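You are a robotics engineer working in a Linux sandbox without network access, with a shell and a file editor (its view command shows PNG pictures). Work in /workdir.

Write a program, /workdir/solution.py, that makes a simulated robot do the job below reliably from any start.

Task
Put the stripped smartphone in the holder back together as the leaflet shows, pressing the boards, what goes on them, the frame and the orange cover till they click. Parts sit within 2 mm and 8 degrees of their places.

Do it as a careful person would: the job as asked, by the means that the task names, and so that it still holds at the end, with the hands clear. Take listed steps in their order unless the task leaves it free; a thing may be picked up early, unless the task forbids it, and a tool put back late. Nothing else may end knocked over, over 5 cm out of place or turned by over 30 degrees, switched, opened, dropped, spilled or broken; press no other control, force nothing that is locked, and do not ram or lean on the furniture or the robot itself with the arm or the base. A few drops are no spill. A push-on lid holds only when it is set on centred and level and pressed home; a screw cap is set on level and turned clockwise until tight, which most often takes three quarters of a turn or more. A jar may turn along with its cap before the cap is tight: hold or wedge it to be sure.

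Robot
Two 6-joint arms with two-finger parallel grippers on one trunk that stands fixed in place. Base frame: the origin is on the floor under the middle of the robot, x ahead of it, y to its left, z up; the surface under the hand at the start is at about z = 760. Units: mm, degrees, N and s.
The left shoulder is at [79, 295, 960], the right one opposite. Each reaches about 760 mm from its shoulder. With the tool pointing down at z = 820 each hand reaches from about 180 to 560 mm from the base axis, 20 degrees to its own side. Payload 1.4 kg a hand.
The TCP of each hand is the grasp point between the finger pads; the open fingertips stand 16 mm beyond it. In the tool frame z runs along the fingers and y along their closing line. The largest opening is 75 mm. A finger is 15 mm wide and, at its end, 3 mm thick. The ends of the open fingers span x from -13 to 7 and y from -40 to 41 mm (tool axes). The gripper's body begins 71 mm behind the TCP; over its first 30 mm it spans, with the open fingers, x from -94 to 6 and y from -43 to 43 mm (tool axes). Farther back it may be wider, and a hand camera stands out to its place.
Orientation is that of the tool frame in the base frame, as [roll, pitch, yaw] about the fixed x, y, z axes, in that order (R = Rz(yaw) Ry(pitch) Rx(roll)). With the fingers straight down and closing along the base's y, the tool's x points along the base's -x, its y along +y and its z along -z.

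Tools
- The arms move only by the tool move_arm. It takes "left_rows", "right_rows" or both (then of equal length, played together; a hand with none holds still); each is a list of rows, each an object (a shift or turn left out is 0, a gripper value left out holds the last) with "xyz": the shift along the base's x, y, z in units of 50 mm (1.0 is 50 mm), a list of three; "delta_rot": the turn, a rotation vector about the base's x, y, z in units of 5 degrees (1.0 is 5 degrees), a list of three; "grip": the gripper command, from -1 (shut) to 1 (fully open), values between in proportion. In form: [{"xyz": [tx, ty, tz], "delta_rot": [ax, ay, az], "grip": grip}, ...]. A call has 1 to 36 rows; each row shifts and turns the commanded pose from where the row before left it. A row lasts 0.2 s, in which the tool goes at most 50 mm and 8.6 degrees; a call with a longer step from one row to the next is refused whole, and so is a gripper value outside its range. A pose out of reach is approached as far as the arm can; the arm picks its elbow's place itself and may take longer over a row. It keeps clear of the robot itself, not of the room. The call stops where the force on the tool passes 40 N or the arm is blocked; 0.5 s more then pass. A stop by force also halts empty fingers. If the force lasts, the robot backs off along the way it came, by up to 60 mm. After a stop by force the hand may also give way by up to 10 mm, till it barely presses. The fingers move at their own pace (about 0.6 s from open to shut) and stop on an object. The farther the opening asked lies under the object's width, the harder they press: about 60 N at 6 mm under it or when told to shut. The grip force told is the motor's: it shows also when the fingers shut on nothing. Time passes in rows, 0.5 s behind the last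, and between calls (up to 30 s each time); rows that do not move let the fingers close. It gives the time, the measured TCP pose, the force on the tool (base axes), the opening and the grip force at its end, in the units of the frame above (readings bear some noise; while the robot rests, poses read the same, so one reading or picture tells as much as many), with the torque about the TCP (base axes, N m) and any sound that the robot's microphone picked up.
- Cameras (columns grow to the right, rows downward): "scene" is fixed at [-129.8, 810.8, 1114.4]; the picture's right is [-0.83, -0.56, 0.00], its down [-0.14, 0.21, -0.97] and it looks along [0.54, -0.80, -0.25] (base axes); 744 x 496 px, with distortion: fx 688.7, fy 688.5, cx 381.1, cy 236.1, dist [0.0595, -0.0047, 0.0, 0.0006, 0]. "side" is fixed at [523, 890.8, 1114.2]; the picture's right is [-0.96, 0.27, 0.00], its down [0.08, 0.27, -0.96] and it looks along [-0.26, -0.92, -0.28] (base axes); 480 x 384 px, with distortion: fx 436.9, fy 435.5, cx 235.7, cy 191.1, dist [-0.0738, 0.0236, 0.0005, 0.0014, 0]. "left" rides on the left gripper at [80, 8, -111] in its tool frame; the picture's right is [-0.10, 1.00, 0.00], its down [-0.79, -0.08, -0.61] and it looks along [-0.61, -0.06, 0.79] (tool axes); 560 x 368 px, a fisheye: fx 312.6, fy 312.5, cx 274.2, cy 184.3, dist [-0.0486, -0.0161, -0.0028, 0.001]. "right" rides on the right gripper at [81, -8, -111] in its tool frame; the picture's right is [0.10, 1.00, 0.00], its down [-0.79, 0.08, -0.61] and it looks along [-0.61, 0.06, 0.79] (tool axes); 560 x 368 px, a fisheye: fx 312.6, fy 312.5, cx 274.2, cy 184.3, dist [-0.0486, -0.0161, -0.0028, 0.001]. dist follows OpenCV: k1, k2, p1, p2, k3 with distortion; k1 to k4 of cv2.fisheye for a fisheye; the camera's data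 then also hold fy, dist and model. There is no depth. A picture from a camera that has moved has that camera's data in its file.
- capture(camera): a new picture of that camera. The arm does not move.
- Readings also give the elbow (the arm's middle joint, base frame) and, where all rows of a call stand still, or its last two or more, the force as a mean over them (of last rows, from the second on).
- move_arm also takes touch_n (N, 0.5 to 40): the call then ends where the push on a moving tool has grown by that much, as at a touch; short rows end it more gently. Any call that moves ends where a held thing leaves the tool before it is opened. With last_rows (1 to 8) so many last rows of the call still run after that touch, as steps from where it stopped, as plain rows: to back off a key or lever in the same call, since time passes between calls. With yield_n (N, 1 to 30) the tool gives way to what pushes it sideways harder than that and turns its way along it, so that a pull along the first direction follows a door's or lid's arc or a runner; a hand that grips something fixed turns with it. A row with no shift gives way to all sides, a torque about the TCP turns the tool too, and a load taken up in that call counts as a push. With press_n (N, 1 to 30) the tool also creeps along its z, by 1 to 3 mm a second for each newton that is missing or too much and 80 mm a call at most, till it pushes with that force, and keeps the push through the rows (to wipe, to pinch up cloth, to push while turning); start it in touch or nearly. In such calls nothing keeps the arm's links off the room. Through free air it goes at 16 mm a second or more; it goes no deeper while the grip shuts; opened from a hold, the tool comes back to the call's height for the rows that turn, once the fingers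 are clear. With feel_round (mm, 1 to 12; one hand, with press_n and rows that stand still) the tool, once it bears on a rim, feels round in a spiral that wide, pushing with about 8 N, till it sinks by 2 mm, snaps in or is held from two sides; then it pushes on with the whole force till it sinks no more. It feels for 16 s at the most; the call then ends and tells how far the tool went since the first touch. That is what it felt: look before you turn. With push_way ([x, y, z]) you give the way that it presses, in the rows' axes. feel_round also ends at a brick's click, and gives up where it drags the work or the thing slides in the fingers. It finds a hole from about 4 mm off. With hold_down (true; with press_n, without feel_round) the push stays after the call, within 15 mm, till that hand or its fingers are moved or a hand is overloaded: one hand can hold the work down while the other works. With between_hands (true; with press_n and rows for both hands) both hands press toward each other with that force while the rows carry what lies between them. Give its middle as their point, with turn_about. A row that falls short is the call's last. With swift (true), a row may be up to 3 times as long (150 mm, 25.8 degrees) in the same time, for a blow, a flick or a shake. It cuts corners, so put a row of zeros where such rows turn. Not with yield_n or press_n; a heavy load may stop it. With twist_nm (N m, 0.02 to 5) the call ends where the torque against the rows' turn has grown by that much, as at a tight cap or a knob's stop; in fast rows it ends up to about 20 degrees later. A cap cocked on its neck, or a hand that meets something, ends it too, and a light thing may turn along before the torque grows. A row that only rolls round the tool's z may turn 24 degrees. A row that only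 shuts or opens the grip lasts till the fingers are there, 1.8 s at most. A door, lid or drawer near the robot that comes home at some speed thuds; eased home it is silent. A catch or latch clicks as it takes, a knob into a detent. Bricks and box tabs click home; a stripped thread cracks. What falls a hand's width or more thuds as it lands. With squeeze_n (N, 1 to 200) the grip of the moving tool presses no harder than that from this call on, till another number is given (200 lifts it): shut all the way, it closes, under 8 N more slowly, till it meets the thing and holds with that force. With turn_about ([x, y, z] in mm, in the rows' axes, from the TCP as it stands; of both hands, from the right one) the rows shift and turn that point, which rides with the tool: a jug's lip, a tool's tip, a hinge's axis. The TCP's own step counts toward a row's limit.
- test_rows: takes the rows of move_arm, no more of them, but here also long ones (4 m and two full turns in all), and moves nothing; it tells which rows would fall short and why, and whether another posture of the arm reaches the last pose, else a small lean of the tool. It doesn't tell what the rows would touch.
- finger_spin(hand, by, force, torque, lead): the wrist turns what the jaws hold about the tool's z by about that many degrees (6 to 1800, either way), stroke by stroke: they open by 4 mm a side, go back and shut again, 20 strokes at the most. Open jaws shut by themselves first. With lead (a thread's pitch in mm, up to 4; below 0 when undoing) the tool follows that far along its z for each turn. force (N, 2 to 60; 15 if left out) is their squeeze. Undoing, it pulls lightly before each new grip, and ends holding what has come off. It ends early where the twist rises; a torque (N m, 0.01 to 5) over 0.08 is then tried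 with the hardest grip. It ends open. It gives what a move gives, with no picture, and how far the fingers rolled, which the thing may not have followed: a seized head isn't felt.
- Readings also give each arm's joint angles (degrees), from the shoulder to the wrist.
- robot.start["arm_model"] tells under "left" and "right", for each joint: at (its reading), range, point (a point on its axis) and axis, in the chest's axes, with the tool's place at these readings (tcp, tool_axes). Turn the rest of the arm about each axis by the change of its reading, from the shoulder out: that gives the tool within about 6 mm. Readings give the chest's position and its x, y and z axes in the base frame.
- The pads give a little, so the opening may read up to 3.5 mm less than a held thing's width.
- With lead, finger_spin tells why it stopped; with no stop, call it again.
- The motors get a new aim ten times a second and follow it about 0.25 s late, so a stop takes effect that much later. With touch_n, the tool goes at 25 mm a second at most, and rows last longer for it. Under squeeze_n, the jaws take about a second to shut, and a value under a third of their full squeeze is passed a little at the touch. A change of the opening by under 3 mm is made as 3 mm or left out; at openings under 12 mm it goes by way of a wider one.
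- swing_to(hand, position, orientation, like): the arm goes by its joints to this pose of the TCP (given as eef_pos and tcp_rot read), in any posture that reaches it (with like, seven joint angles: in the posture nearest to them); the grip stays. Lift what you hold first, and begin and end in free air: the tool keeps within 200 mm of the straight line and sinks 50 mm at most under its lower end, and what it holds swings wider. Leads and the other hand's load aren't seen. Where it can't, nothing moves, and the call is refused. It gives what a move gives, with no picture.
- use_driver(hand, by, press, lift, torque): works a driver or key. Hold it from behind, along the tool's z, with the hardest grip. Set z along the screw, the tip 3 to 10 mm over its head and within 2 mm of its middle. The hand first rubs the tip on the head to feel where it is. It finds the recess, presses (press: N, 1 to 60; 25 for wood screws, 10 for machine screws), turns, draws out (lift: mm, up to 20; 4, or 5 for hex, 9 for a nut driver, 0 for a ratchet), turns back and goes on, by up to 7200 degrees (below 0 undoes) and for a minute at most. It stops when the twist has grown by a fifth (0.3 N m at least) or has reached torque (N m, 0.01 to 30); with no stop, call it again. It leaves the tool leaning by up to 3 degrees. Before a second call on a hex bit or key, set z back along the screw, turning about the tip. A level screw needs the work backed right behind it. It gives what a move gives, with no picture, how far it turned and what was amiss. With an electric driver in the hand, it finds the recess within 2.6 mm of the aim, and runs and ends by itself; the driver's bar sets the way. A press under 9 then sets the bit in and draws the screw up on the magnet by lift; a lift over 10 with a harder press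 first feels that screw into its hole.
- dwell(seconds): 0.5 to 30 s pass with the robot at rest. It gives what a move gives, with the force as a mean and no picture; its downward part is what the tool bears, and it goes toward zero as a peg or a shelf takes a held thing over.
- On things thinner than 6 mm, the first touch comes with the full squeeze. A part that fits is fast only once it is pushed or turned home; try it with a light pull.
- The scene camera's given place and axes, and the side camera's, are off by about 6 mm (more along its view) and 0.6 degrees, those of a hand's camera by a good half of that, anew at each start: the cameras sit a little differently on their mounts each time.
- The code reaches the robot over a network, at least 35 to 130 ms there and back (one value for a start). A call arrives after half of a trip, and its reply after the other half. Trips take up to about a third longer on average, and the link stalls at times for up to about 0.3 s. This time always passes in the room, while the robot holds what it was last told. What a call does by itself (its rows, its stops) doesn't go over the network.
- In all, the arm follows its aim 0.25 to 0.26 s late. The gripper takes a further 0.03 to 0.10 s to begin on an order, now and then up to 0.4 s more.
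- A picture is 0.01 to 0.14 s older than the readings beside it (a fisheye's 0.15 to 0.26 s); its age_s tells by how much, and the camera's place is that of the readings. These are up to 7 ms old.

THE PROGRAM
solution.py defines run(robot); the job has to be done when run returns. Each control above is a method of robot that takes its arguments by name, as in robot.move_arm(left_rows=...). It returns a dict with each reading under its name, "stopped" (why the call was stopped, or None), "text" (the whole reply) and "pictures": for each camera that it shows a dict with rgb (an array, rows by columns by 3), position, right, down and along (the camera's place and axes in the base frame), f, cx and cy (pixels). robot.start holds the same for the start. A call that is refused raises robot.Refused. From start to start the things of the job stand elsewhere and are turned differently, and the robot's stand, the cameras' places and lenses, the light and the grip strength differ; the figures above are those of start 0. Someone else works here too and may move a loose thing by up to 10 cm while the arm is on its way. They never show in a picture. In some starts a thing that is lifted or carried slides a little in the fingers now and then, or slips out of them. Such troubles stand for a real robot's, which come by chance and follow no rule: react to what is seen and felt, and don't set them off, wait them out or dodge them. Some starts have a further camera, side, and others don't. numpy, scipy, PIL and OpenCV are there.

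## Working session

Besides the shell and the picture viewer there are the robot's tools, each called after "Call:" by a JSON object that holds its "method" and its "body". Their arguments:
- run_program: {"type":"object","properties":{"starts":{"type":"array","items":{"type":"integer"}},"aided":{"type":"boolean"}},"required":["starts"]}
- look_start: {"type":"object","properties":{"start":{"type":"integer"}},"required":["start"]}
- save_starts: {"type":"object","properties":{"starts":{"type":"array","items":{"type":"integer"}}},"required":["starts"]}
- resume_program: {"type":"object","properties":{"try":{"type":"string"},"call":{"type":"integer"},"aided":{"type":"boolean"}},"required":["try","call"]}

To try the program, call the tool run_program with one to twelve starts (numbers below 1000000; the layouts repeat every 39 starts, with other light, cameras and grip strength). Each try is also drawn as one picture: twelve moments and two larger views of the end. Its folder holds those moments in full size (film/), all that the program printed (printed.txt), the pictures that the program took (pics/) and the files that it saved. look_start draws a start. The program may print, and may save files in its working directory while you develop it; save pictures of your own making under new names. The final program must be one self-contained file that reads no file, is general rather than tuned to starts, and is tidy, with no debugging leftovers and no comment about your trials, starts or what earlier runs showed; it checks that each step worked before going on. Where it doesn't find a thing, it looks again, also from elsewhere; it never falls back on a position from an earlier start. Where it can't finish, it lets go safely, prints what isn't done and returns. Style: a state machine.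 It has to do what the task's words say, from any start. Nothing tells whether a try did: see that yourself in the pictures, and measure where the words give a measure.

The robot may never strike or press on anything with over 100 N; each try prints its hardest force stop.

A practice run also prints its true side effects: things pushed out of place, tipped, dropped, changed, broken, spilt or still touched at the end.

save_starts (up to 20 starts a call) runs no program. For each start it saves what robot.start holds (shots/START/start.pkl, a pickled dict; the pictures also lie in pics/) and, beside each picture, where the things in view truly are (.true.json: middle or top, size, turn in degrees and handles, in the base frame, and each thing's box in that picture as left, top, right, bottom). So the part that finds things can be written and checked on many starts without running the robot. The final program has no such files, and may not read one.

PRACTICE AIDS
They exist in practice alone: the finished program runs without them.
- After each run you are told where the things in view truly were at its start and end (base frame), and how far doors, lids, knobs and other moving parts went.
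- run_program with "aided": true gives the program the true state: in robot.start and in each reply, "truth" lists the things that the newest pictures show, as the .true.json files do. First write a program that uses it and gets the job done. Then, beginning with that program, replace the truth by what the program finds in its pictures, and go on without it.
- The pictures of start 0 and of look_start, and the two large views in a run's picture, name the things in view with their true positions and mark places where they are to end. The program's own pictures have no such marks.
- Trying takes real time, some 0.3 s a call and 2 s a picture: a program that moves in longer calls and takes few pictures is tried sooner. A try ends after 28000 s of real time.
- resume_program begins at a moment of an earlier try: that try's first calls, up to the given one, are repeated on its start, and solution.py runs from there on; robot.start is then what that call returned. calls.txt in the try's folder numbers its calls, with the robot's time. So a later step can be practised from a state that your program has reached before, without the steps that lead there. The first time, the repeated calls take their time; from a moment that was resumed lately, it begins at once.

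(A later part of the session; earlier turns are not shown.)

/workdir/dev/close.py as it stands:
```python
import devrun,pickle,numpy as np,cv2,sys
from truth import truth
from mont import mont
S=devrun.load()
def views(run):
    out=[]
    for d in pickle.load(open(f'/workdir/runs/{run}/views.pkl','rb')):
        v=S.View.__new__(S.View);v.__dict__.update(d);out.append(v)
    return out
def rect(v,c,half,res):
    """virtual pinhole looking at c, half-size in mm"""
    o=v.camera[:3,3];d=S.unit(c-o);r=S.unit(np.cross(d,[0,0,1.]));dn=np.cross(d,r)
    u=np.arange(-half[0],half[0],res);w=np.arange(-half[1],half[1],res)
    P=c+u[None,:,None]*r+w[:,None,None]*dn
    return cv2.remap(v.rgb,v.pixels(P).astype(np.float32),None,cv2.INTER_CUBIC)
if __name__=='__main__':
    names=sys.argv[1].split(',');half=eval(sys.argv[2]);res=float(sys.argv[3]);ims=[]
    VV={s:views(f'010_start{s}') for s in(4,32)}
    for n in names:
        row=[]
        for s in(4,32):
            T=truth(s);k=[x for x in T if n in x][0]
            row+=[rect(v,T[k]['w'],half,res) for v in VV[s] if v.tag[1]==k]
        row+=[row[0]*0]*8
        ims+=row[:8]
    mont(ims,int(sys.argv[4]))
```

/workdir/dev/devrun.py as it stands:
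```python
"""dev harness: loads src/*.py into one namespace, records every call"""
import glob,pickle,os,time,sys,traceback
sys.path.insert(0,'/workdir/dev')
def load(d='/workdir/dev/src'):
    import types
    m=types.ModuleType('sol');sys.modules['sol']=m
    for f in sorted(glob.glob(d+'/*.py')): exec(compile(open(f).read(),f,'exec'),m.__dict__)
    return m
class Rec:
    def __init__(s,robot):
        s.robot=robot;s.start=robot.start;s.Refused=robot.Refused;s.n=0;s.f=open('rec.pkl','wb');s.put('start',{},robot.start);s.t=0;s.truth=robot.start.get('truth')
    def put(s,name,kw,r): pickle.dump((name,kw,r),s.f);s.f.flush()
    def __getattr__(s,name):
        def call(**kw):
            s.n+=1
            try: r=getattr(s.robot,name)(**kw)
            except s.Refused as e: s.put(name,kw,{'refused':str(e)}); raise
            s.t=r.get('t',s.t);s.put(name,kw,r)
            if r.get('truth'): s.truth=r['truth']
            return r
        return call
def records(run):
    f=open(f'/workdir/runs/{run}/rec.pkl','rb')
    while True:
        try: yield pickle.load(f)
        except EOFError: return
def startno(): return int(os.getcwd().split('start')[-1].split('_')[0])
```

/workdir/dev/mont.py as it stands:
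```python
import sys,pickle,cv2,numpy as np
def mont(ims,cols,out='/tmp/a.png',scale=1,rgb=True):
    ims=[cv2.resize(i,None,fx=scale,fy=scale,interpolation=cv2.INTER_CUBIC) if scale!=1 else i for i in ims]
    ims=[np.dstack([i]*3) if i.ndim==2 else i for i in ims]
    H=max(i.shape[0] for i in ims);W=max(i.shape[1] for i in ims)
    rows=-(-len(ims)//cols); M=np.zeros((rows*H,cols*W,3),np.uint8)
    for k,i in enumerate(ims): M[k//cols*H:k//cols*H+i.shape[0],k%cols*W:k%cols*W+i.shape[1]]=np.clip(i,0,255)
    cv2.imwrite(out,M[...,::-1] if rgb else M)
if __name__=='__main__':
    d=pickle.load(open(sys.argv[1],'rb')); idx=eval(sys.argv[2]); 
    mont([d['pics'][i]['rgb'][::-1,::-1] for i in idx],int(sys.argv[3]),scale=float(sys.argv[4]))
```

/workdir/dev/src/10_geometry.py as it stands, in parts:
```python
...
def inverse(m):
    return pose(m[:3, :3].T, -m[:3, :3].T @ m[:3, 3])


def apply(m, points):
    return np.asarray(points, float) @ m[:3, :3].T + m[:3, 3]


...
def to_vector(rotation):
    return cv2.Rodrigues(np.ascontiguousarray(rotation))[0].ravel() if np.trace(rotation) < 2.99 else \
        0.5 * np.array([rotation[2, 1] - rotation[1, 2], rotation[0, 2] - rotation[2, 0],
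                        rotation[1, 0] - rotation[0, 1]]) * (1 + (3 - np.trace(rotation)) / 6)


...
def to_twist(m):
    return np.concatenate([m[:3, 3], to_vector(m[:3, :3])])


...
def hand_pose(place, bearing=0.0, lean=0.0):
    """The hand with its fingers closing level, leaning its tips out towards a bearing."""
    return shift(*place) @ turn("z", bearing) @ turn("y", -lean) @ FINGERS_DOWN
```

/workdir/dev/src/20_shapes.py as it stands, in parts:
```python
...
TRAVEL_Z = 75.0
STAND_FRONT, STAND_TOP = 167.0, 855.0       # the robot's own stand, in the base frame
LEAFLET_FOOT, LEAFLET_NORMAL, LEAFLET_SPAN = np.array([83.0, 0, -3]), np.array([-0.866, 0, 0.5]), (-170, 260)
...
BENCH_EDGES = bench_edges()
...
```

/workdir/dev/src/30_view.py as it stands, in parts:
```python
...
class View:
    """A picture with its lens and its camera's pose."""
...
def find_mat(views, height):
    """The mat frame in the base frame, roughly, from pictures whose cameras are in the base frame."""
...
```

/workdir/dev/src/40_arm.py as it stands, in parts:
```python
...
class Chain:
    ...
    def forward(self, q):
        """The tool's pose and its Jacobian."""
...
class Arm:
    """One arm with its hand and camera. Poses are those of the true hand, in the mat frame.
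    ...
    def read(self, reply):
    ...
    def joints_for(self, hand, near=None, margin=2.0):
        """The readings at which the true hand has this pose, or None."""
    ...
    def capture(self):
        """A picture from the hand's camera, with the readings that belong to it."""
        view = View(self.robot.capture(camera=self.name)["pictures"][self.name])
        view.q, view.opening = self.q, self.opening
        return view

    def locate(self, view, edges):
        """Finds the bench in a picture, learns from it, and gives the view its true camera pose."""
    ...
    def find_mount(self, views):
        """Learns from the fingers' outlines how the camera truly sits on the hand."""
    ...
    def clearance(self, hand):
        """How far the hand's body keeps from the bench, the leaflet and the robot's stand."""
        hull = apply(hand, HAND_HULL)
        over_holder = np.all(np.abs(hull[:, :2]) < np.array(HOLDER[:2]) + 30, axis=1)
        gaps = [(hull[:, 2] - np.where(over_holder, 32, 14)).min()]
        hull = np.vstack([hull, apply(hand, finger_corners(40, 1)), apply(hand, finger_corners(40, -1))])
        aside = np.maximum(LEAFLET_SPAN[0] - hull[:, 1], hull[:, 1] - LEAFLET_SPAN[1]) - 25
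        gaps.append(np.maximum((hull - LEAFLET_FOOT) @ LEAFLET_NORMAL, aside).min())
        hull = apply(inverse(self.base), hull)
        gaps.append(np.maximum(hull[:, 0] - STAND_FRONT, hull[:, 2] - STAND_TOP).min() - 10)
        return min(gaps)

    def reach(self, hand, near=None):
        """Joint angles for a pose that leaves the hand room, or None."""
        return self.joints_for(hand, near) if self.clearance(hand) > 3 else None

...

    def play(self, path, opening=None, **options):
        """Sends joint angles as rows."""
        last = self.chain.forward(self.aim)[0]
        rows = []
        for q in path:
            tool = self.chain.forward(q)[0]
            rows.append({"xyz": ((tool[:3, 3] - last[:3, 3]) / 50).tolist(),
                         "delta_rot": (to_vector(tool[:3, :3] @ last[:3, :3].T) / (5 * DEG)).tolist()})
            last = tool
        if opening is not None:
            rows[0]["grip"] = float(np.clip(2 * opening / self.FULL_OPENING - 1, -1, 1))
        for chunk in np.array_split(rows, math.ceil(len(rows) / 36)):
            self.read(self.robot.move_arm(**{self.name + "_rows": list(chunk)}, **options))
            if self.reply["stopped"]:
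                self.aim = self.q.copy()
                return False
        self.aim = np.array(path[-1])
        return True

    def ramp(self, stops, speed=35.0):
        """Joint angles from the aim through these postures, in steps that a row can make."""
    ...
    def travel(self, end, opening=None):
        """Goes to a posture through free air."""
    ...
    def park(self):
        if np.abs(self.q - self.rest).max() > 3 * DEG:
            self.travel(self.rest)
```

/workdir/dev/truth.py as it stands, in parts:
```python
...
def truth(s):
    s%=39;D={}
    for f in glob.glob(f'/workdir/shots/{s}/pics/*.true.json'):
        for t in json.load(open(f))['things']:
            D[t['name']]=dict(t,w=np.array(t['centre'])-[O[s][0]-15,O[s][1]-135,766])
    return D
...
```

View /tmp/b.png

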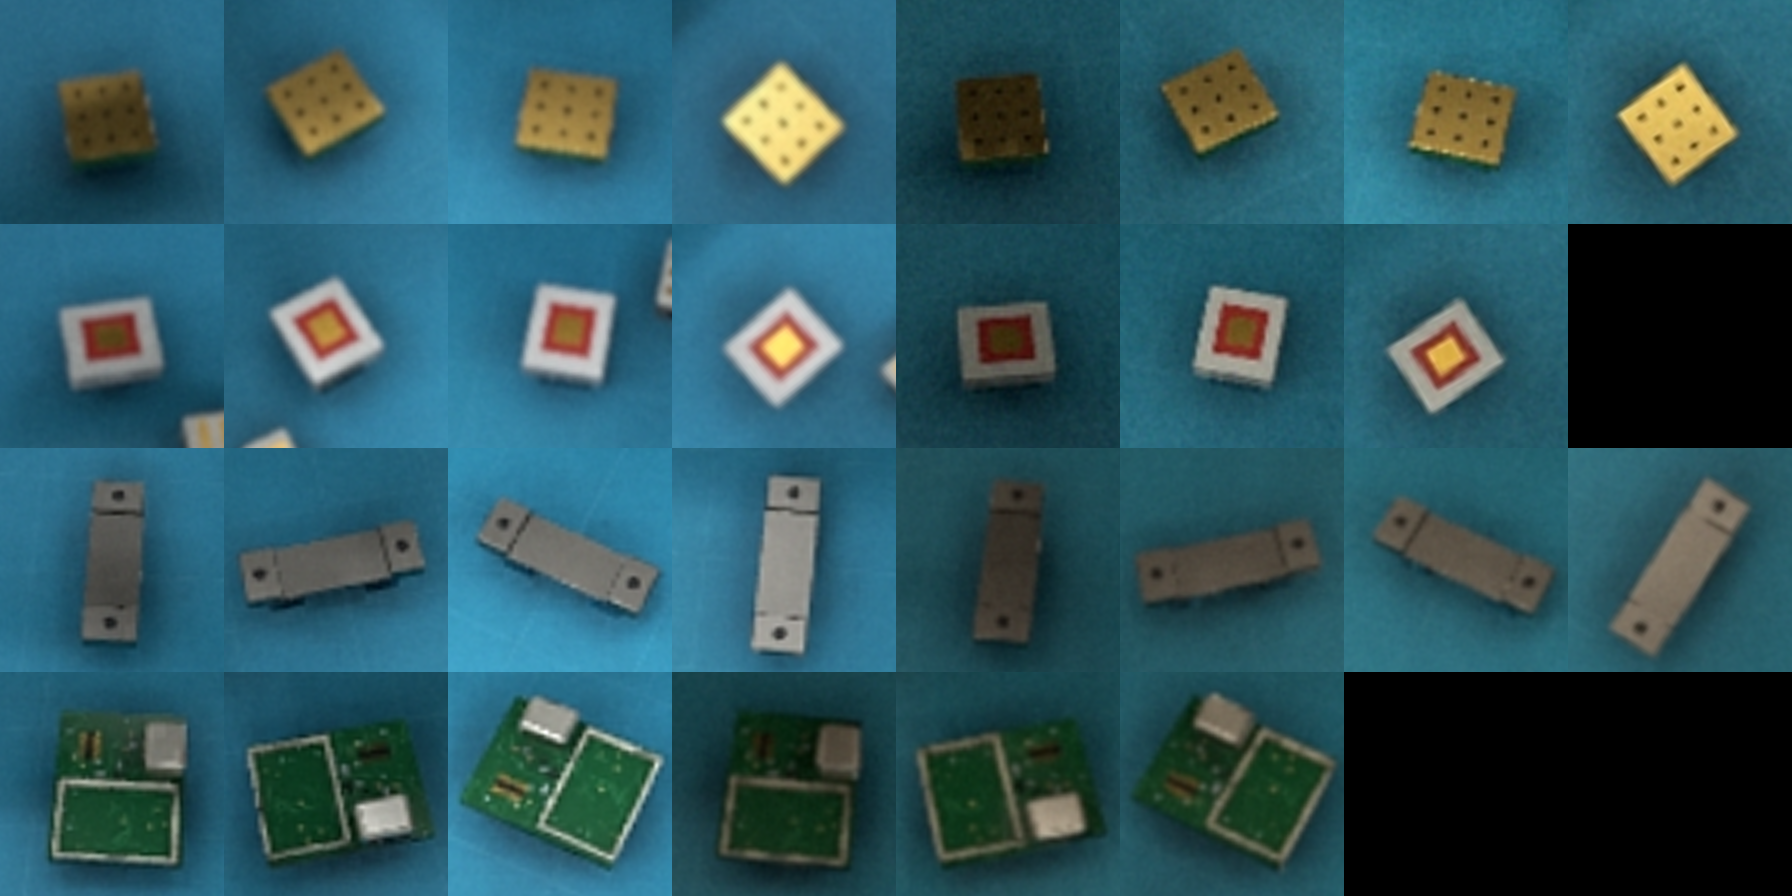

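View /tmp/a.png

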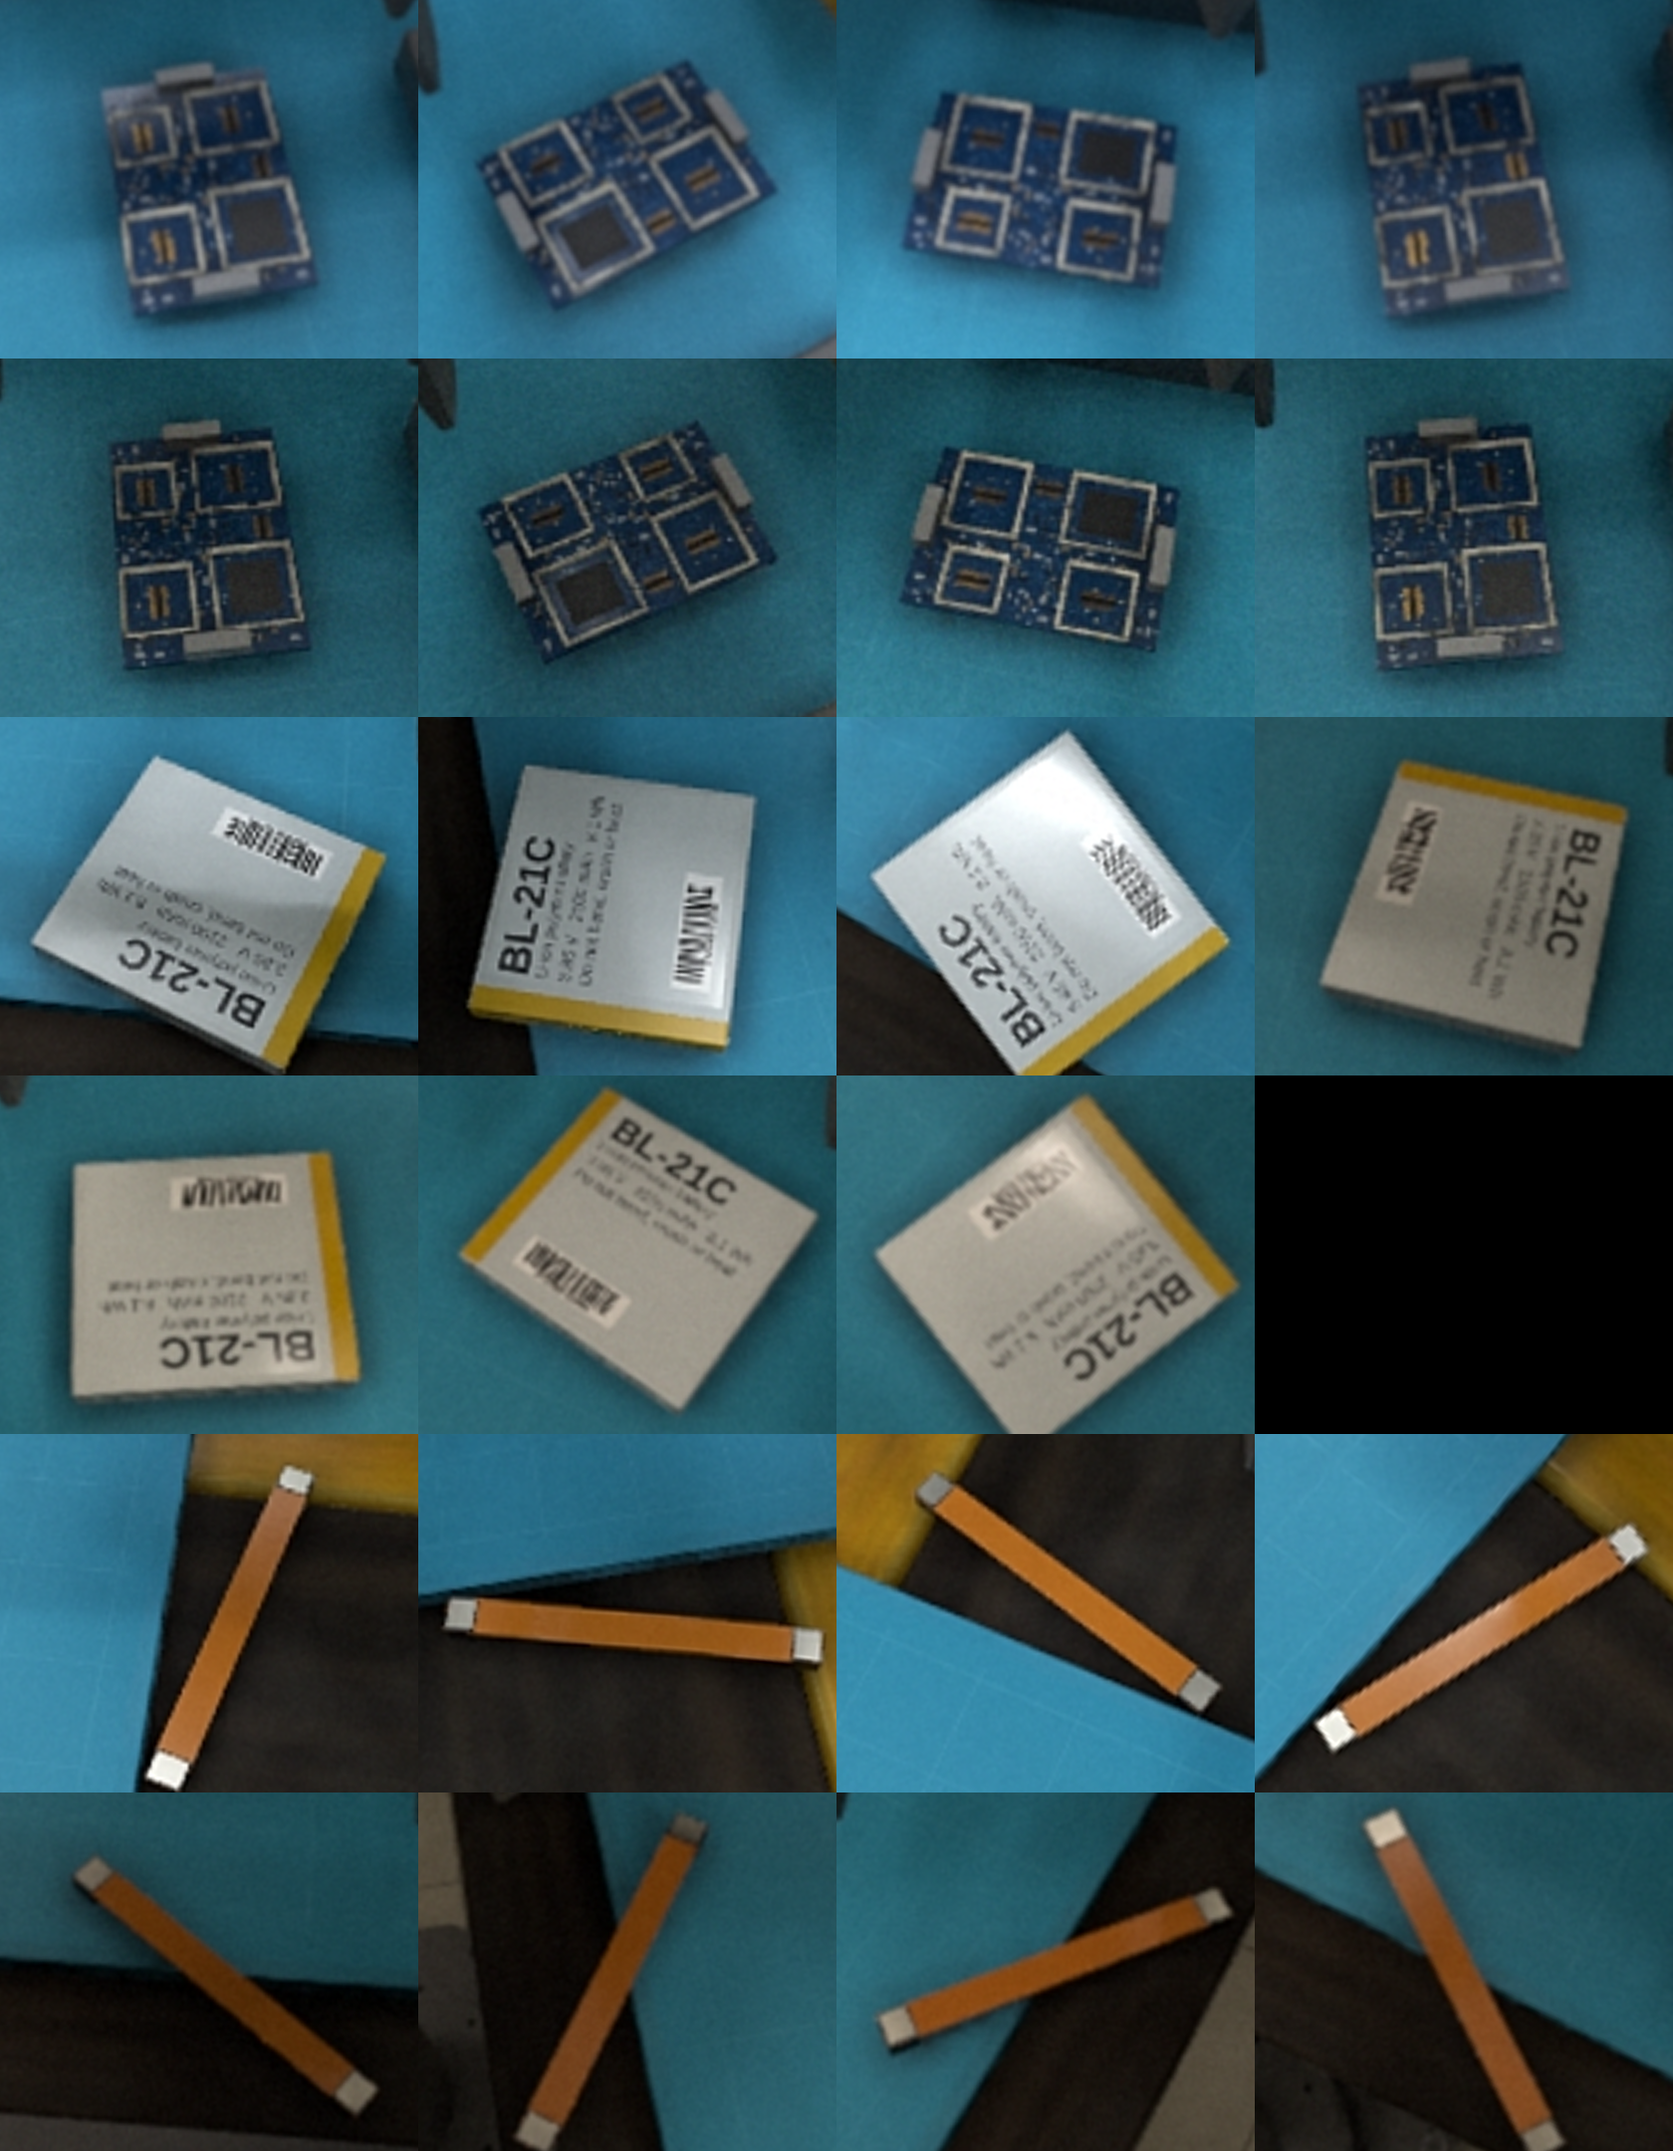

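```bash
cd /workdir/dev; python3 close.py frame,cover '(80,66)' 0.36 4
```

```text
(no output)
```

View /tmp/a.png

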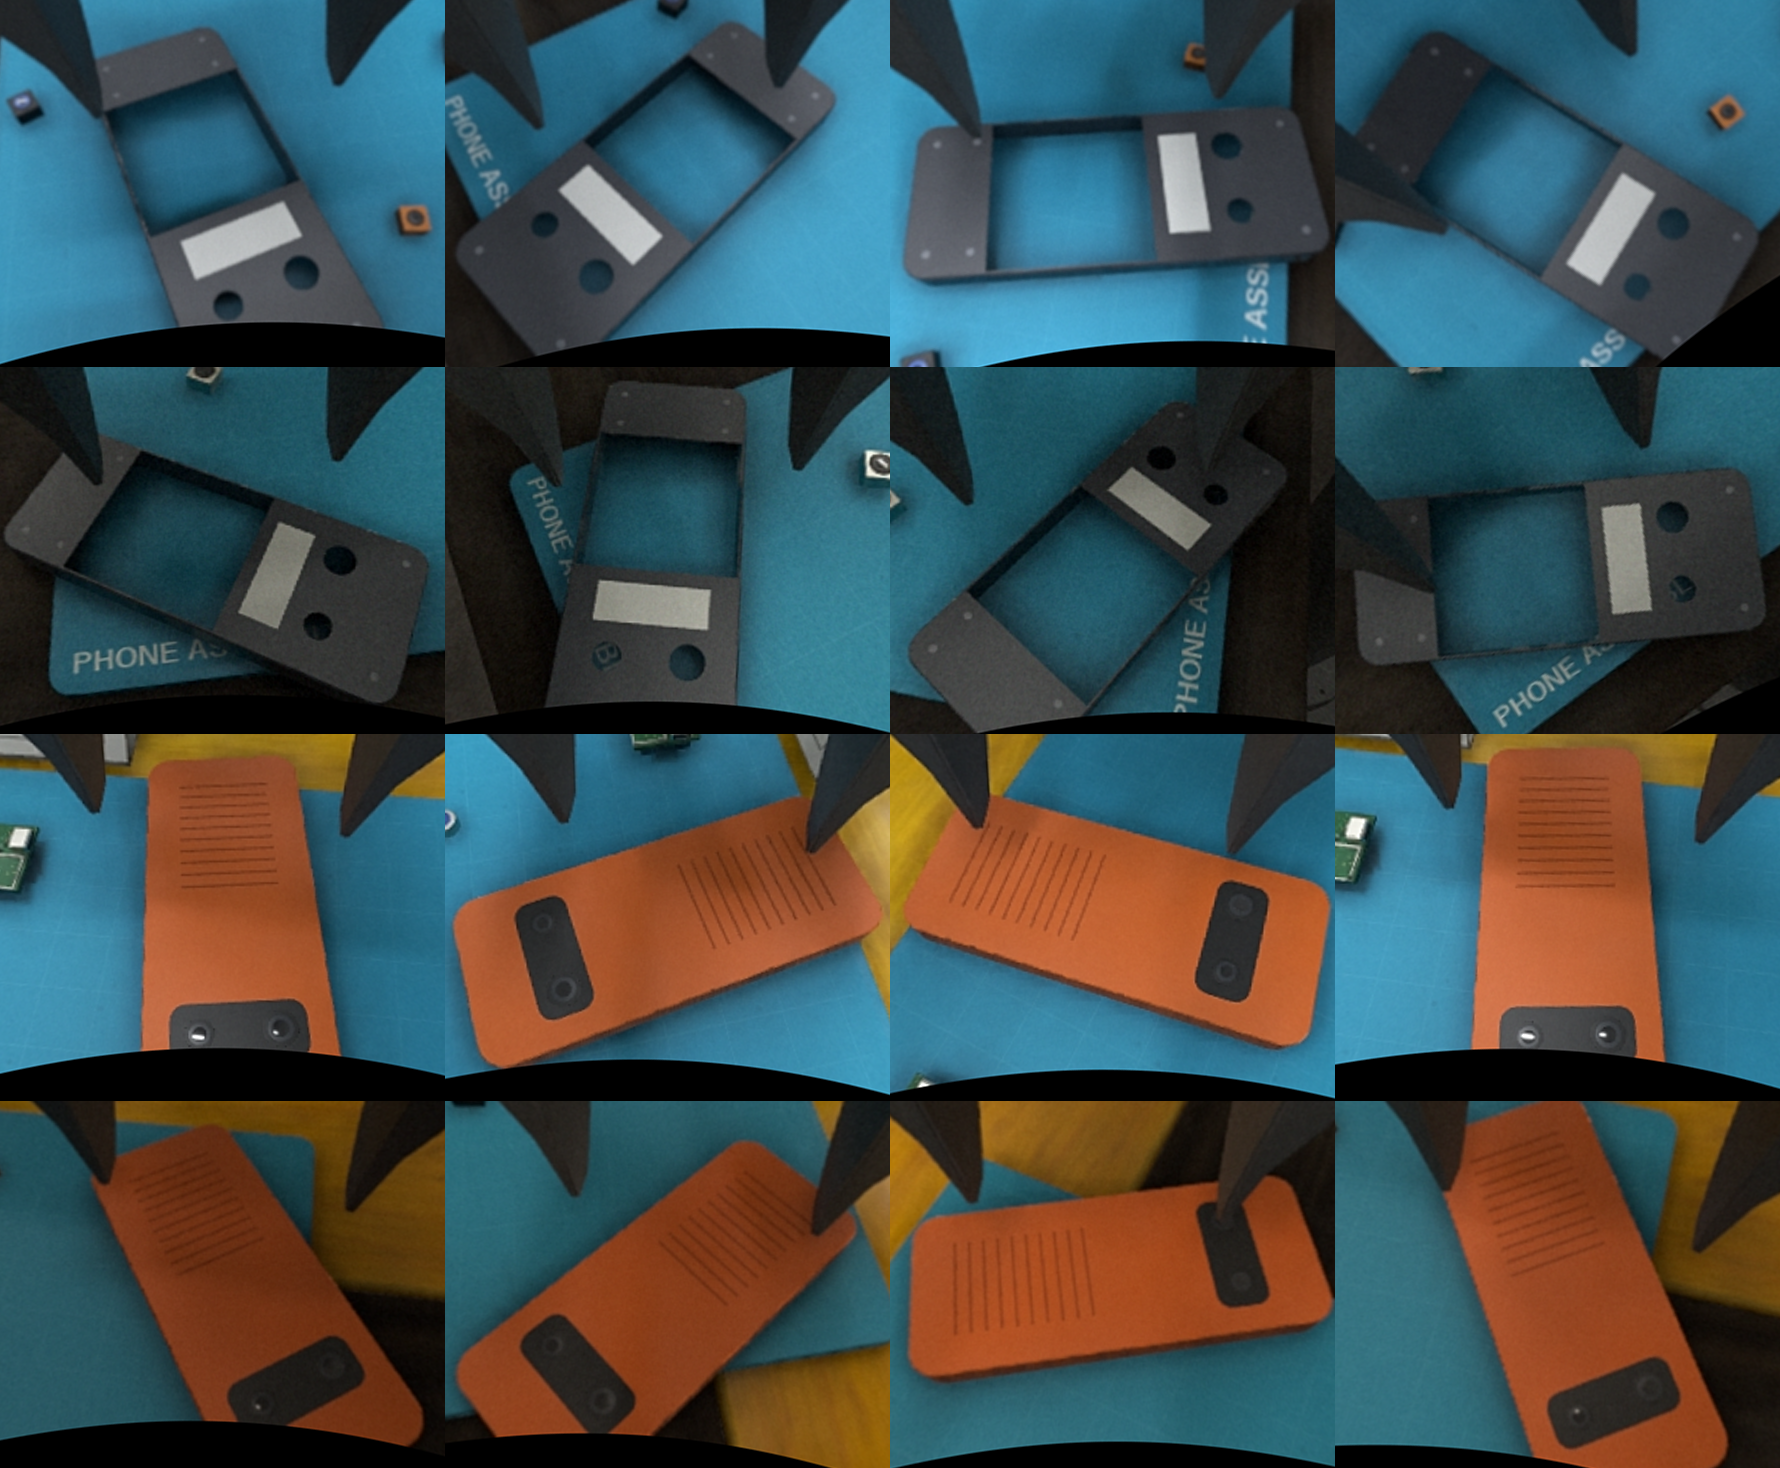

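```bash
cd /workdir; python3 - <<'E'
s=open('dev/src/40_arm.py').read()
s=s.replace('''        gaps.append(np.maximum(hull[:, 0] - STAND_FRONT, hull[:, 2] - STAND_TOP).min() - 10)
''','''        gaps.append(np.maximum(hull[:, 0] - STAND_FRONT, hull[:, 2] - STAND_TOP).min() - 10)
        gaps.append(np.linalg.norm(np.abs(hull[:, :2]) - np.abs(self.chain.points[0, :2]), axis=1).min() - PILLAR)
''')
s=s.replace('''    def play(self, path, opening=None, **options):
        """Sends joint angles as rows."""
        last = self.chain.forward(self.aim)[0]
        rows = []
        for q in path:
            tool = self.chain.forward(q)[0]
            rows.append({"xyz": ((tool[:3, 3] - last[:3, 3]) / 50).tolist(),
                         "delta_rot": (to_vector(tool[:3, :3] @ last[:3, :3].T) / (5 * DEG)).tolist()})
            last = tool
''','''    def rows(self, path):
        tools = [self.chain.forward(q)[0] for q in [self.aim, *path]]
        return [{"xyz": ((b[:3, 3] - a[:3, 3]) / 50).tolist(),
                 "delta_rot": (to_vector(b[:3, :3] @ a[:3, :3].T) / (5 * DEG)).tolist()}
                for a, b in zip(tools, tools[1:])]

    def play(self, path, opening=None, **options):
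        """Sends joint angles as rows."""
        rows = self.rows(path)
''')
open('dev/src/40_arm.py','w').write(s)
s=open('dev/src/20_shapes.py').read()
s=s.replace("STAND_FRONT, STAND_TOP = 167.0, 855.0       # the robot's own stand, in the base frame","STAND_FRONT, STAND_TOP, PILLAR = 167.0, 855.0, 85.0     # the robot's stand and the radius of a shoulder on it")
open('dev/src/20_shapes.py','w').write(s)
E
cat > dev/pre.py <<'E'
import sys; sys.path.insert(0,'/workdir/dev')
import devrun,pickle,time
from truth import truth
S=devrun.load(); globals().update({k:v for k,v in S.__dict__.items() if not k.startswith('__')})
np.set_printoptions(precision=2,suppress=True,linewidth=200)
_log=[]
def P(*a):
    if not _log: _log.append(open('log.txt','w'))
    print(*a,file=_log[0],flush=True)
OUT=[]
def keep(v,*tag): v.tag=tag;OUT.append(v);return v
def save(): pickle.dump([v.__dict__|{'fit':None} for v in OUT],open('views.pkl','wb'))
def setup(robot,which=(0,1)):
    arms=[Arm(robot,n) for n in('left','right')]
    mat=find_mat([View(p) for p in robot.start['pictures'].values()],766)
    for a in arms: a.base=inverse(mat)
    for a in arms[::-1]: a.park()
    for a in [arms[i] for i in which]:
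        V=[];k=0
        for x,y,b,l in [(-90,0,0,0),(-70,110,0,-10),(-70,250,15,-10),(-150,260,0,-15),(-150,100,-20,-15),(-40,30,-30,20)]:
            q=None
            for ll in (0,10,20,30):
                if q is None: q=a.reach(hand_pose((x,y*a.side,100),b*a.side,l+ll))
            if q is None: continue
            a.travel(q,(70,20,45)[k%3]);k+=1;V.append(a.capture())
        f=a.find_mount(V);P('mount',f.matched,f.share,to_twist(f.pose))
        for v in V: keep(a.locate(v,BENCH_EDGES),a.name,'survey')
        a.park()
    return arms
E
cat > solution.py <<'E'
import sys; sys.path.insert(0,'/workdir/dev')
from pre import *
def run(robot):
    robot=devrun.Rec(robot); s=devrun.startno(); TR=truth(s)
    arms=setup(robot)
    TR['h1']=dict(w=np.array([0,50,21.]));TR['h2']=dict(w=np.array([0,-50,21.]))
    for a in arms:
        for n,t in TR.items():
            w=t['w']
            if w[1]*a.side<0: continue
            for b,l in ((0,38),(80,36),(-80,36),(40,25),(-40,25)):
                for z in (16,24,32,40,50):
                    h=hand_pose((0,0,0),b,l)
                    cam=(h@a.mount)[:3,3]; hz=w[2]+z+cam[2]-w[2]
                    d=np.array([np.cos(b*DEG),np.sin(b*DEG),0])
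                    back=(z+cam[2])*np.tan((l+17)*DEG)
                    p=w-d*back-cam*[1,1,0];p[2]=w[2]+z
                    h=hand_pose(p,b,l)
                    tip=apply(h,[[6,y,16] for y in(-40,40)])
                    q=a.reach(h)
                    if q is not None and (tip[:,2].min()>36 or (tip[:,2].min()>20 and (np.abs(tip[:,:2])-[55,125]).max(1).min()>0)): break
                    q=None
                if q is None: continue
                try: a.travel(q,75)
                except Trouble: P('fail',n,b,a.reply['text'].split('elbow')[1][:200]); continue
                keep(a.locate(a.capture(),BENCH_EDGES),a.name,n)
        q=a.reach(hand_pose((-60,190*a.side,60),0,0))
        a.travel(q)
        for o in (75,60,45,30,20,12,0):
            a.play([a.aim]*4,o);keep(a.capture(),a.name,'finger')
        a.play([a.aim]*4,75)
        a.park();save()
    a=arms[0];rng=np.random.default_rng(s);T=[]
    a.travel(a.reach(hand_pose((-60,100,100),0,0)))
    while len(T)<120:
        p=apply(a.base,[rng.uniform(200,330),rng.uniform(-100,500),rng.uniform(775,850)])
        h=hand_pose(p,rng.uniform(-150,150),rng.choice([0,0,20,35,-20]))
        q=a.joints_for(h)
        if q is None or not -45<a.clearance(h)<25: continue
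        path=a.ramp([q])
        if len(path)>36: continue
        r=robot.test_rows(left_rows=a.rows(path))
        T.append((q,len(path),{k:v for k,v in r.items()},a.clearance(h)))
    pickle.dump(T,open('guard.pkl','wb'))
E
```

```text
(no output)
```

Call:
{"method": "run_program", "body": {"starts": [4,32,10], "aided": true}}

```text
start 4: the program ran to its end; ended at 381 s after 306 calls; force stops 0; side effects: none; picture: runs/011_start4/film.png
truly, at the start (base frame, mm): earpiece middle [239.0, -95.0, 769.0], turned 141.0 degrees; selfie camera middle [259.0, 274.0, 769.0], turned -8.0 degrees; headphone module middle [242.0, 89.0, 769.0], turned 87.0 degrees; vibration motor middle [347.0, -72.0, 769.0], turned 177.0 degrees; slim battery middle [242.0, -5.0, 769.0], turned 69.0 degrees; logic board middle [425.0, 225.0, 776.0], turned -90.0 degrees; charging board middle [440.0, -45.0, 776.0], turned -90.0 degrees; main camera middle [298.0, -102.0, 769.0], turned 30.0 degrees; wide camera middle [329.0, 406.0, 769.0], turned 25.0 degrees; shield can middle [260.0, 225.0, 775.0], turned -90.0 degrees; sim reader middle [260.0, 105.0, 775.0], turned -90.0 degrees; loudspeaker middle [332.0, 226.0, 769.0], turned -19.0 degrees; link strip middle [389.0, -254.0, 763.0], turned -16.0 degrees; connector clip middle [313.0, 15.0, 775.0], turned -90.0 degrees; mid frame middle [282.0, 339.0, 771.0], turned 14.0 degrees; rear cover middle [424.0, -132.0, 771.0], turned 8.0 degrees
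truly, at the end (base frame, mm): earpiece middle [239.0, -95.0, 769.0], turned 141.0 degrees; selfie camera middle [259.0, 274.0, 769.0], turned -8.0 degrees; headphone module middle [242.0, 89.0, 769.0], turned 87.0 degrees; vibration motor middle [347.0, -72.0, 769.0], turned 177.0 degrees; slim battery middle [242.0, -5.0, 769.0], turned 69.0 degrees; logic board middle [425.0, 225.0, 776.0], turned -90.0 degrees; charging board middle [440.0, -45.0, 776.0], turned -90.0 degrees; main camera middle [298.0, -102.0, 769.0], turned 30.0 degrees; wide camera middle [329.0, 406.0, 769.0], turned 25.0 degrees; shield can middle [260.0, 225.0, 775.0], turned -90.0 degrees; sim reader middle [260.0, 105.0, 775.0], turned -90.0 degrees; loudspeaker middle [279.0, 162.0, 769.0], turned 5.0 degrees; link strip middle [389.0, -254.0, 763.0], turned -16.0 degrees; connector clip middle [313.0, 15.0, 775.0], turned -90.0 degrees; mid frame middle [282.0, 339.0, 771.0], turned 14.0 degrees; rear cover middle [424.0, -132.0, 771.0], turned 8.0 degrees

start 32: the program ran to its end; ended at 442 s after 314 calls; force stops 1, the hardest at 40 N; side effects: none; picture: runs/011_start32/film.png
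truly, at the start (base frame, mm): earpiece middle [338.0, -252.0, 769.0], turned -101.0 degrees; selfie camera middle [452.0, -255.0, 769.0], turned 55.0 degrees; headphone module middle [205.0, -109.0, 763.0], turned -156.0 degrees; vibration motor middle [356.0, -220.0, 769.0], turned 75.0 degrees; slim battery middle [291.0, -315.0, 769.0], turned 171.0 degrees; logic board middle [425.0, 75.0, 776.0], turned -90.0 degrees; charging board middle [440.0, -195.0, 776.0], turned -90.0 degrees; main camera middle [350.0, 208.0, 769.0], turned -33.0 degrees; wide camera middle [486.0, 210.0, 769.0], turned 26.0 degrees; shield can middle [260.0, 75.0, 775.0], turned -90.0 degrees; sim reader middle [260.0, -45.0, 775.0], turned -90.0 degrees; loudspeaker middle [322.0, 19.0, 769.0], turned 98.0 degrees; link strip middle [218.0, -163.0, 766.0], turned -126.0 degrees; connector clip middle [313.0, -135.0, 775.0], turned -90.0 degrees; mid frame middle [261.0, 214.0, 771.0], turned 59.0 degrees; rear cover middle [410.0, -363.0, 771.0], turned 34.0 degrees
truly, at the end (base frame, mm): earpiece middle [338.0, -252.0, 769.0], turned -101.0 degrees; selfie camera middle [452.0, -255.0, 769.0], turned 55.0 degrees; headphone module middle [205.0, -109.0, 763.0], turned -156.0 degrees; vibration motor middle [356.0, -220.0, 769.0], turned 75.0 degrees; slim battery middle [291.0, -315.0, 769.0], turned 171.0 degrees; logic board middle [425.0, 75.0, 776.0], turned -90.0 degrees; charging board middle [440.0, -195.0, 776.0], turned -90.0 degrees; main camera middle [350.0, 208.0, 769.0], turned -33.0 degrees; wide camera middle [486.0, 210.0, 769.0], turned 26.0 degrees; shield can middle [260.0, 75.0, 775.0], turned -90.0 degrees; sim reader middle [260.0, -45.0, 775.0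], turned -90.0 degrees; loudspeaker middle [322.0, 19.0, 769.0], turned 98.0 degrees; link strip middle [218.0, -163.0, 766.0], turned -126.0 degrees; connector clip middle [313.0, -135.0, 775.0], turned -90.0 degrees; mid frame middle [261.0, 214.0, 771.0], turned 59.0 degrees; rear cover middle [410.0, -363.0, 771.0], turned 34.0 degrees

start 10: the program ran to its end; ended at 464 s after 335 calls; force stops 0; side effects: none; picture: runs/011_start10/film.png
truly, at the start (base frame, mm): earpiece middle [468.0, 273.0, 769.0], turned -139.0 degrees; selfie camera middle [352.0, 0.0, 769.0], turned 159.0 degrees; headphone module middle [402.0, 139.0, 769.0], turned -16.0 degrees; vibration motor middle [309.0, 100.0, 769.0], turned 55.0 degrees; slim battery middle [285.0, -214.0, 769.0], turned -70.0 degrees; logic board middle [475.0, 125.0, 776.0], turned -90.0 degrees; charging board middle [490.0, -145.0, 776.0], turned -90.0 degrees; main camera middle [276.0, 123.0, 769.0], turned 68.0 degrees; wide camera middle [461.0, 168.0, 769.0], turned 142.0 degrees; shield can middle [310.0, 125.0, 775.0], turned -90.0 degrees; sim reader middle [310.0, 5.0, 775.0], turned -90.0 degrees; loudspeaker middle [518.0, 118.0, 769.0], turned -83.0 degrees; link strip middle [380.0, -283.0, 769.0], turned -86.0 degrees; connector clip middle [363.0, -85.0, 775.0], turned -90.0 degrees; mid frame middle [352.0, 263.0, 771.0], turned 158.0 degrees; rear cover middle [450.0, -255.0, 771.0], turned -90.0 degrees
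truly, at the end (base frame, mm): earpiece middle [468.0, 273.0, 769.0], turned -139.0 degrees; selfie camera middle [352.0, 0.0, 769.0], turned 159.0 degrees; headphone module middle [402.0, 139.0, 769.0], turned -16.0 degrees; vibration motor middle [309.0, 100.0, 769.0], turned 55.0 degrees; slim battery middle [285.0, -214.0, 769.0], turned -70.0 degrees; logic board middle [475.0, 125.0, 776.0], turned -90.0 degrees; charging board middle [490.0, -145.0, 776.0], turned -90.0 degrees; main camera middle [276.0, 123.0, 769.0], turned 68.0 degrees; wide camera middle [461.0, 168.0, 769.0], turned 142.0 degrees; shield can middle [310.0, 125.0, 775.0], turned -90.0 degrees; sim reader middle [310.0, 5.0, 775.0], turned -90.0 degrees; loudspeaker middle [518.0, 118.0, 769.0], turned -83.0 degrees; link strip middle [380.0, -283.0, 769.0], turned -86.0 degrees; connector clip middle [363.0, -85.0, 775.0], turned -90.0 degrees; mid frame middle [352.0, 263.0, 771.0], turned 158.0 degrees; rear cover middle [450.0, -255.0, 771.0], turned -90.0 degrees
```

```bash
cd /workdir/dev; cat ../runs/011_start*/log.txt | cut -c1-250; python3 - <<'E'
import devrun,pickle,numpy as np
S=devrun.load();np.set_printoptions(precision=1,suppress=True,linewidth=200)
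R=list(devrun.records('011_start32'))
for i,(n,k,r) in enumerate(R):
    if r.get('stopped'):
        h='left' if 'left_rows' in k else 'right'
        print(i,r['stopped'],[ (k,v) for k,v in r.items() if k.startswith(h) or k not in R[0][2] and k!='truth'],R[i-2][2][h+'_eef_pos'],R[i-2][2][h+'_tcp_rot'])
ks=set()
for n,k,r in R: ks|={(n,x) for x in r if not x.startswith(('left_','right_'))}
print(ks)
class Rb: start=R[0][2]
a=S.Arm(Rb,'left')
bad=[];good=[]
for s in (4,32,10):
    for q,n,r,c in pickle.load(open(f'../runs/011_start{s}/guard.pkl','rb')):
        t=a.chain.forward(q)[0];hull=S.apply(t,S.HAND_HULL)
        g1=np.maximum(hull[:,0]-167,hull[:,2]-855).min();g2=np.linalg.norm(np.abs(hull[:,:2])-[60,300],axis=1).min()
        (bad if any('short' in k for k in r) else good).append((g1,g2,*np.degrees(q),n,r['text'][-130:]))
print(len(bad),len(good))
for b in sorted(bad,key=lambda b:-min(b[0]-10,b[1]-85))[:14]: print(np.array(b[:-1]),b[-1][:100].replace('\n',' '))
G=np.array([g[:2] for g in good]);print(np.sort(G[:,0])[:20],np.sort(G[:,1])[:20])
E
```

```text
mount 578.3871977599214 0.657258179272638 [-0.57 -1.54 -0.61  0.01  0.03  0.  ]
mount 586.9839218311256 0.6670271838990064 [ 2.24  1.52 -2.05  0.    0.02  0.  ]
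mount 601.0168826361813 0.6829737302683878 [ 0.61 -0.11 -0.87  0.    0.03  0.  ]
mount 559.8702835379809 0.6362162312931601 [ 1.7   2.2  -2.01  0.01  0.03 -0.01]
mount 581.4757597013653 0.6607679087515514 [ 1.27 -5.54 -1.76  0.    0.03  0.  ]
mount 601.3257469108901 0.6833247123987387 [ 2.85 -0.97 -2.6   0.    0.03  0.  ]
49 stopped in row 22 (left hand): the force on the tool passed its limit at 40 N (the readings are from after the stop); the commanded pose is now the measured one [('left_eef_pos', [484.6, 176.3, 829.9]), ('left_tcp_rot', [173.8, 36.4, 96.5]), ('left_force', [-2.2, -0.9, 1.4]), ('left_ft_torque', [0.02, -0.08, 0.04]), ('left_width', 74.6), ('left_grasp_force', 0.1), ('left_joint angles', [9.0, 32.4, 0.0, 100.6, 28.8, 57.4, -67.0]), ('left_elbow', [219.1, 275.0, 1183.1]), ("left joints allow a turn about the tool's z of", [50.0, -190.0]), ('stops so far', '1, the hardest at 40 N'), ('stopped in row 22 (left hand)', 'the force on the tool passed its limit at 40 N (the readings are from after the stop); the commanded pose is now the measured one')] [499.1, 190.6, 830.4] [-179.7, 43.7, -179.9]
{('start', 't'), ('move_arm', 'stopped'), ('move_arm', 't'), ('capture', 'text'), ('move_arm', "left joints allow a turn about the tool's z of"), ('test_rows', 'text'), ('capture', 'pictures'), ('capture', 'truth'), ('test_rows', 'pictures'), ('test_rows', 'truth'), ('capture', 'stopped'), ('start', 'chest axes'), ('start', 'text'), ('move_arm', 'stopped in row 22 (left hand)'), ('start', 'chest position'), ('test_rows', 'stopped'), ('move_arm', "right joints allow a turn about the tool's z of"), ('move_arm', 'chest axes'), ('test_rows', 'left hand would fall short'), ('start', 'pictures'), ('move_arm', 'text'), ('move_arm', 'chest position'), ('start', 'arm_model'),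 ('start', 'truth'), ('capture', 'taken'), ('move_arm', 'stops so far'), ('move_arm', 'pictures'), ('test_rows', 'every row is in reach'), ('move_arm', 'truth'), ('start', 'stopped')}
104 256
[ 42.3 125.7  53.2   6.6 131.3  40.8  89.8 -24.7  12. ] ; no clear posture reaches the last pose from here; it does with the tool turned by [-3.0, 15.0, 0.0
[ 40.2 159.8  58.5  -3.7 141.8  37.8  90.3 -78.7  20. ] ; no clear posture reaches the last pose from here; it does with the tool turned by [11.0, 10.0, 0.0
[ 40.1 163.7  73.6  44.4  75.5  59.2  89.2 -53.6  19. ]  no clear posture reaches the last pose from here; it does with the tool turned by [-24.0, 18.0, 0.0
[ 36.7 226.2  68.4  27.  104.9  45.6  89.2 -30.1  14. ]  (row 14: the arm would meet the robot's body; short by 16.0 mm and 6.0 degrees; no clear posture re
[ 30.1 217.7  70.6  29.8 102.1  45.9  88.7 -54.2  18. ]  no clear posture reaches the last pose from here; it does with the tool turned by [17.0, 25.0, -1.0
[ 28.7 129.5  51.4  -5.  146.5  36.6  88.7 -58.2  16. ] 6 (row 15: the arm would meet the robot's body; short by 9.0 mm and 7.0 degrees; no clear posture re
[ 28.7 206.7  58.    7.7 131.6  27.4  72.1 -53.8  17. ] 7 (row 16: the arm would meet the robot's body; short by 4.0 mm and 2.0 degrees; no clear posture re
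[ 27.8 156.8  52.2  -0.5 141.9  34.1  90.4 -62.5  16. ] s; no clear posture reaches the last pose from here; it does with the tool turned by [6.0, 14.0, 0.0
[ 25.2 112.9  34.7  -9.5 151.5  36.7  88.7 -69.7  15. ] s; no clear posture reaches the last pose from here; it does with the tool turned by [4.0, 15.0, 0.0
[ 34.6  96.3 -14.7 -21.5 154.5  39.3 111.2  71.   13. ]  no clear posture reaches the last pose from here; it does with the tool turned by [-10.0, 10.0, 4.0
[ 21.2 119.5 -44.9 -10.2 152.1  34.7  93.7  75.6  18. ] s; no clear posture reaches the last pose from here; it does with the tool turned by [7.0, 29.0, 3.0
[ 36.8  94.5 -45.7  -1.4 141.1  38.   91.8  27.9  11. ]  (row 11: the arm would meet the robot's body; short by 11.0 mm and 3.0 degrees; no clear posture re
[ 44.7  92.6   4.7 -23.6 155.4  47.6  88.9 -86.6  13. ]  (row 13: the arm would meet the robot's body; short by 13.0 mm and 7.0 degrees; no clear posture re
[ 17.3 225.5  72.8   7.6 133.4   0.4 105.3  18.7   9. ]  9 (row 9: the arm would meet the robot's body; short by 5.0 mm and 2.0 degrees; no clear posture re
[-29.4 -27.9 -20.5 -18.3 -16.  -12.4 -12.   -8.7  -8.4  -6.3  -5.9  -5.5  -5.   -4.5  -3.9  -3.8  -3.6  -3.   -2.8  -1.5] [43.  45.4 46.5 55.7 55.9 57.5 59.3 61.2 61.7 67.5 70.1 71.9 72.4 73.4 74.2 74.6 77.4 77.7 86.7 88.2]
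```

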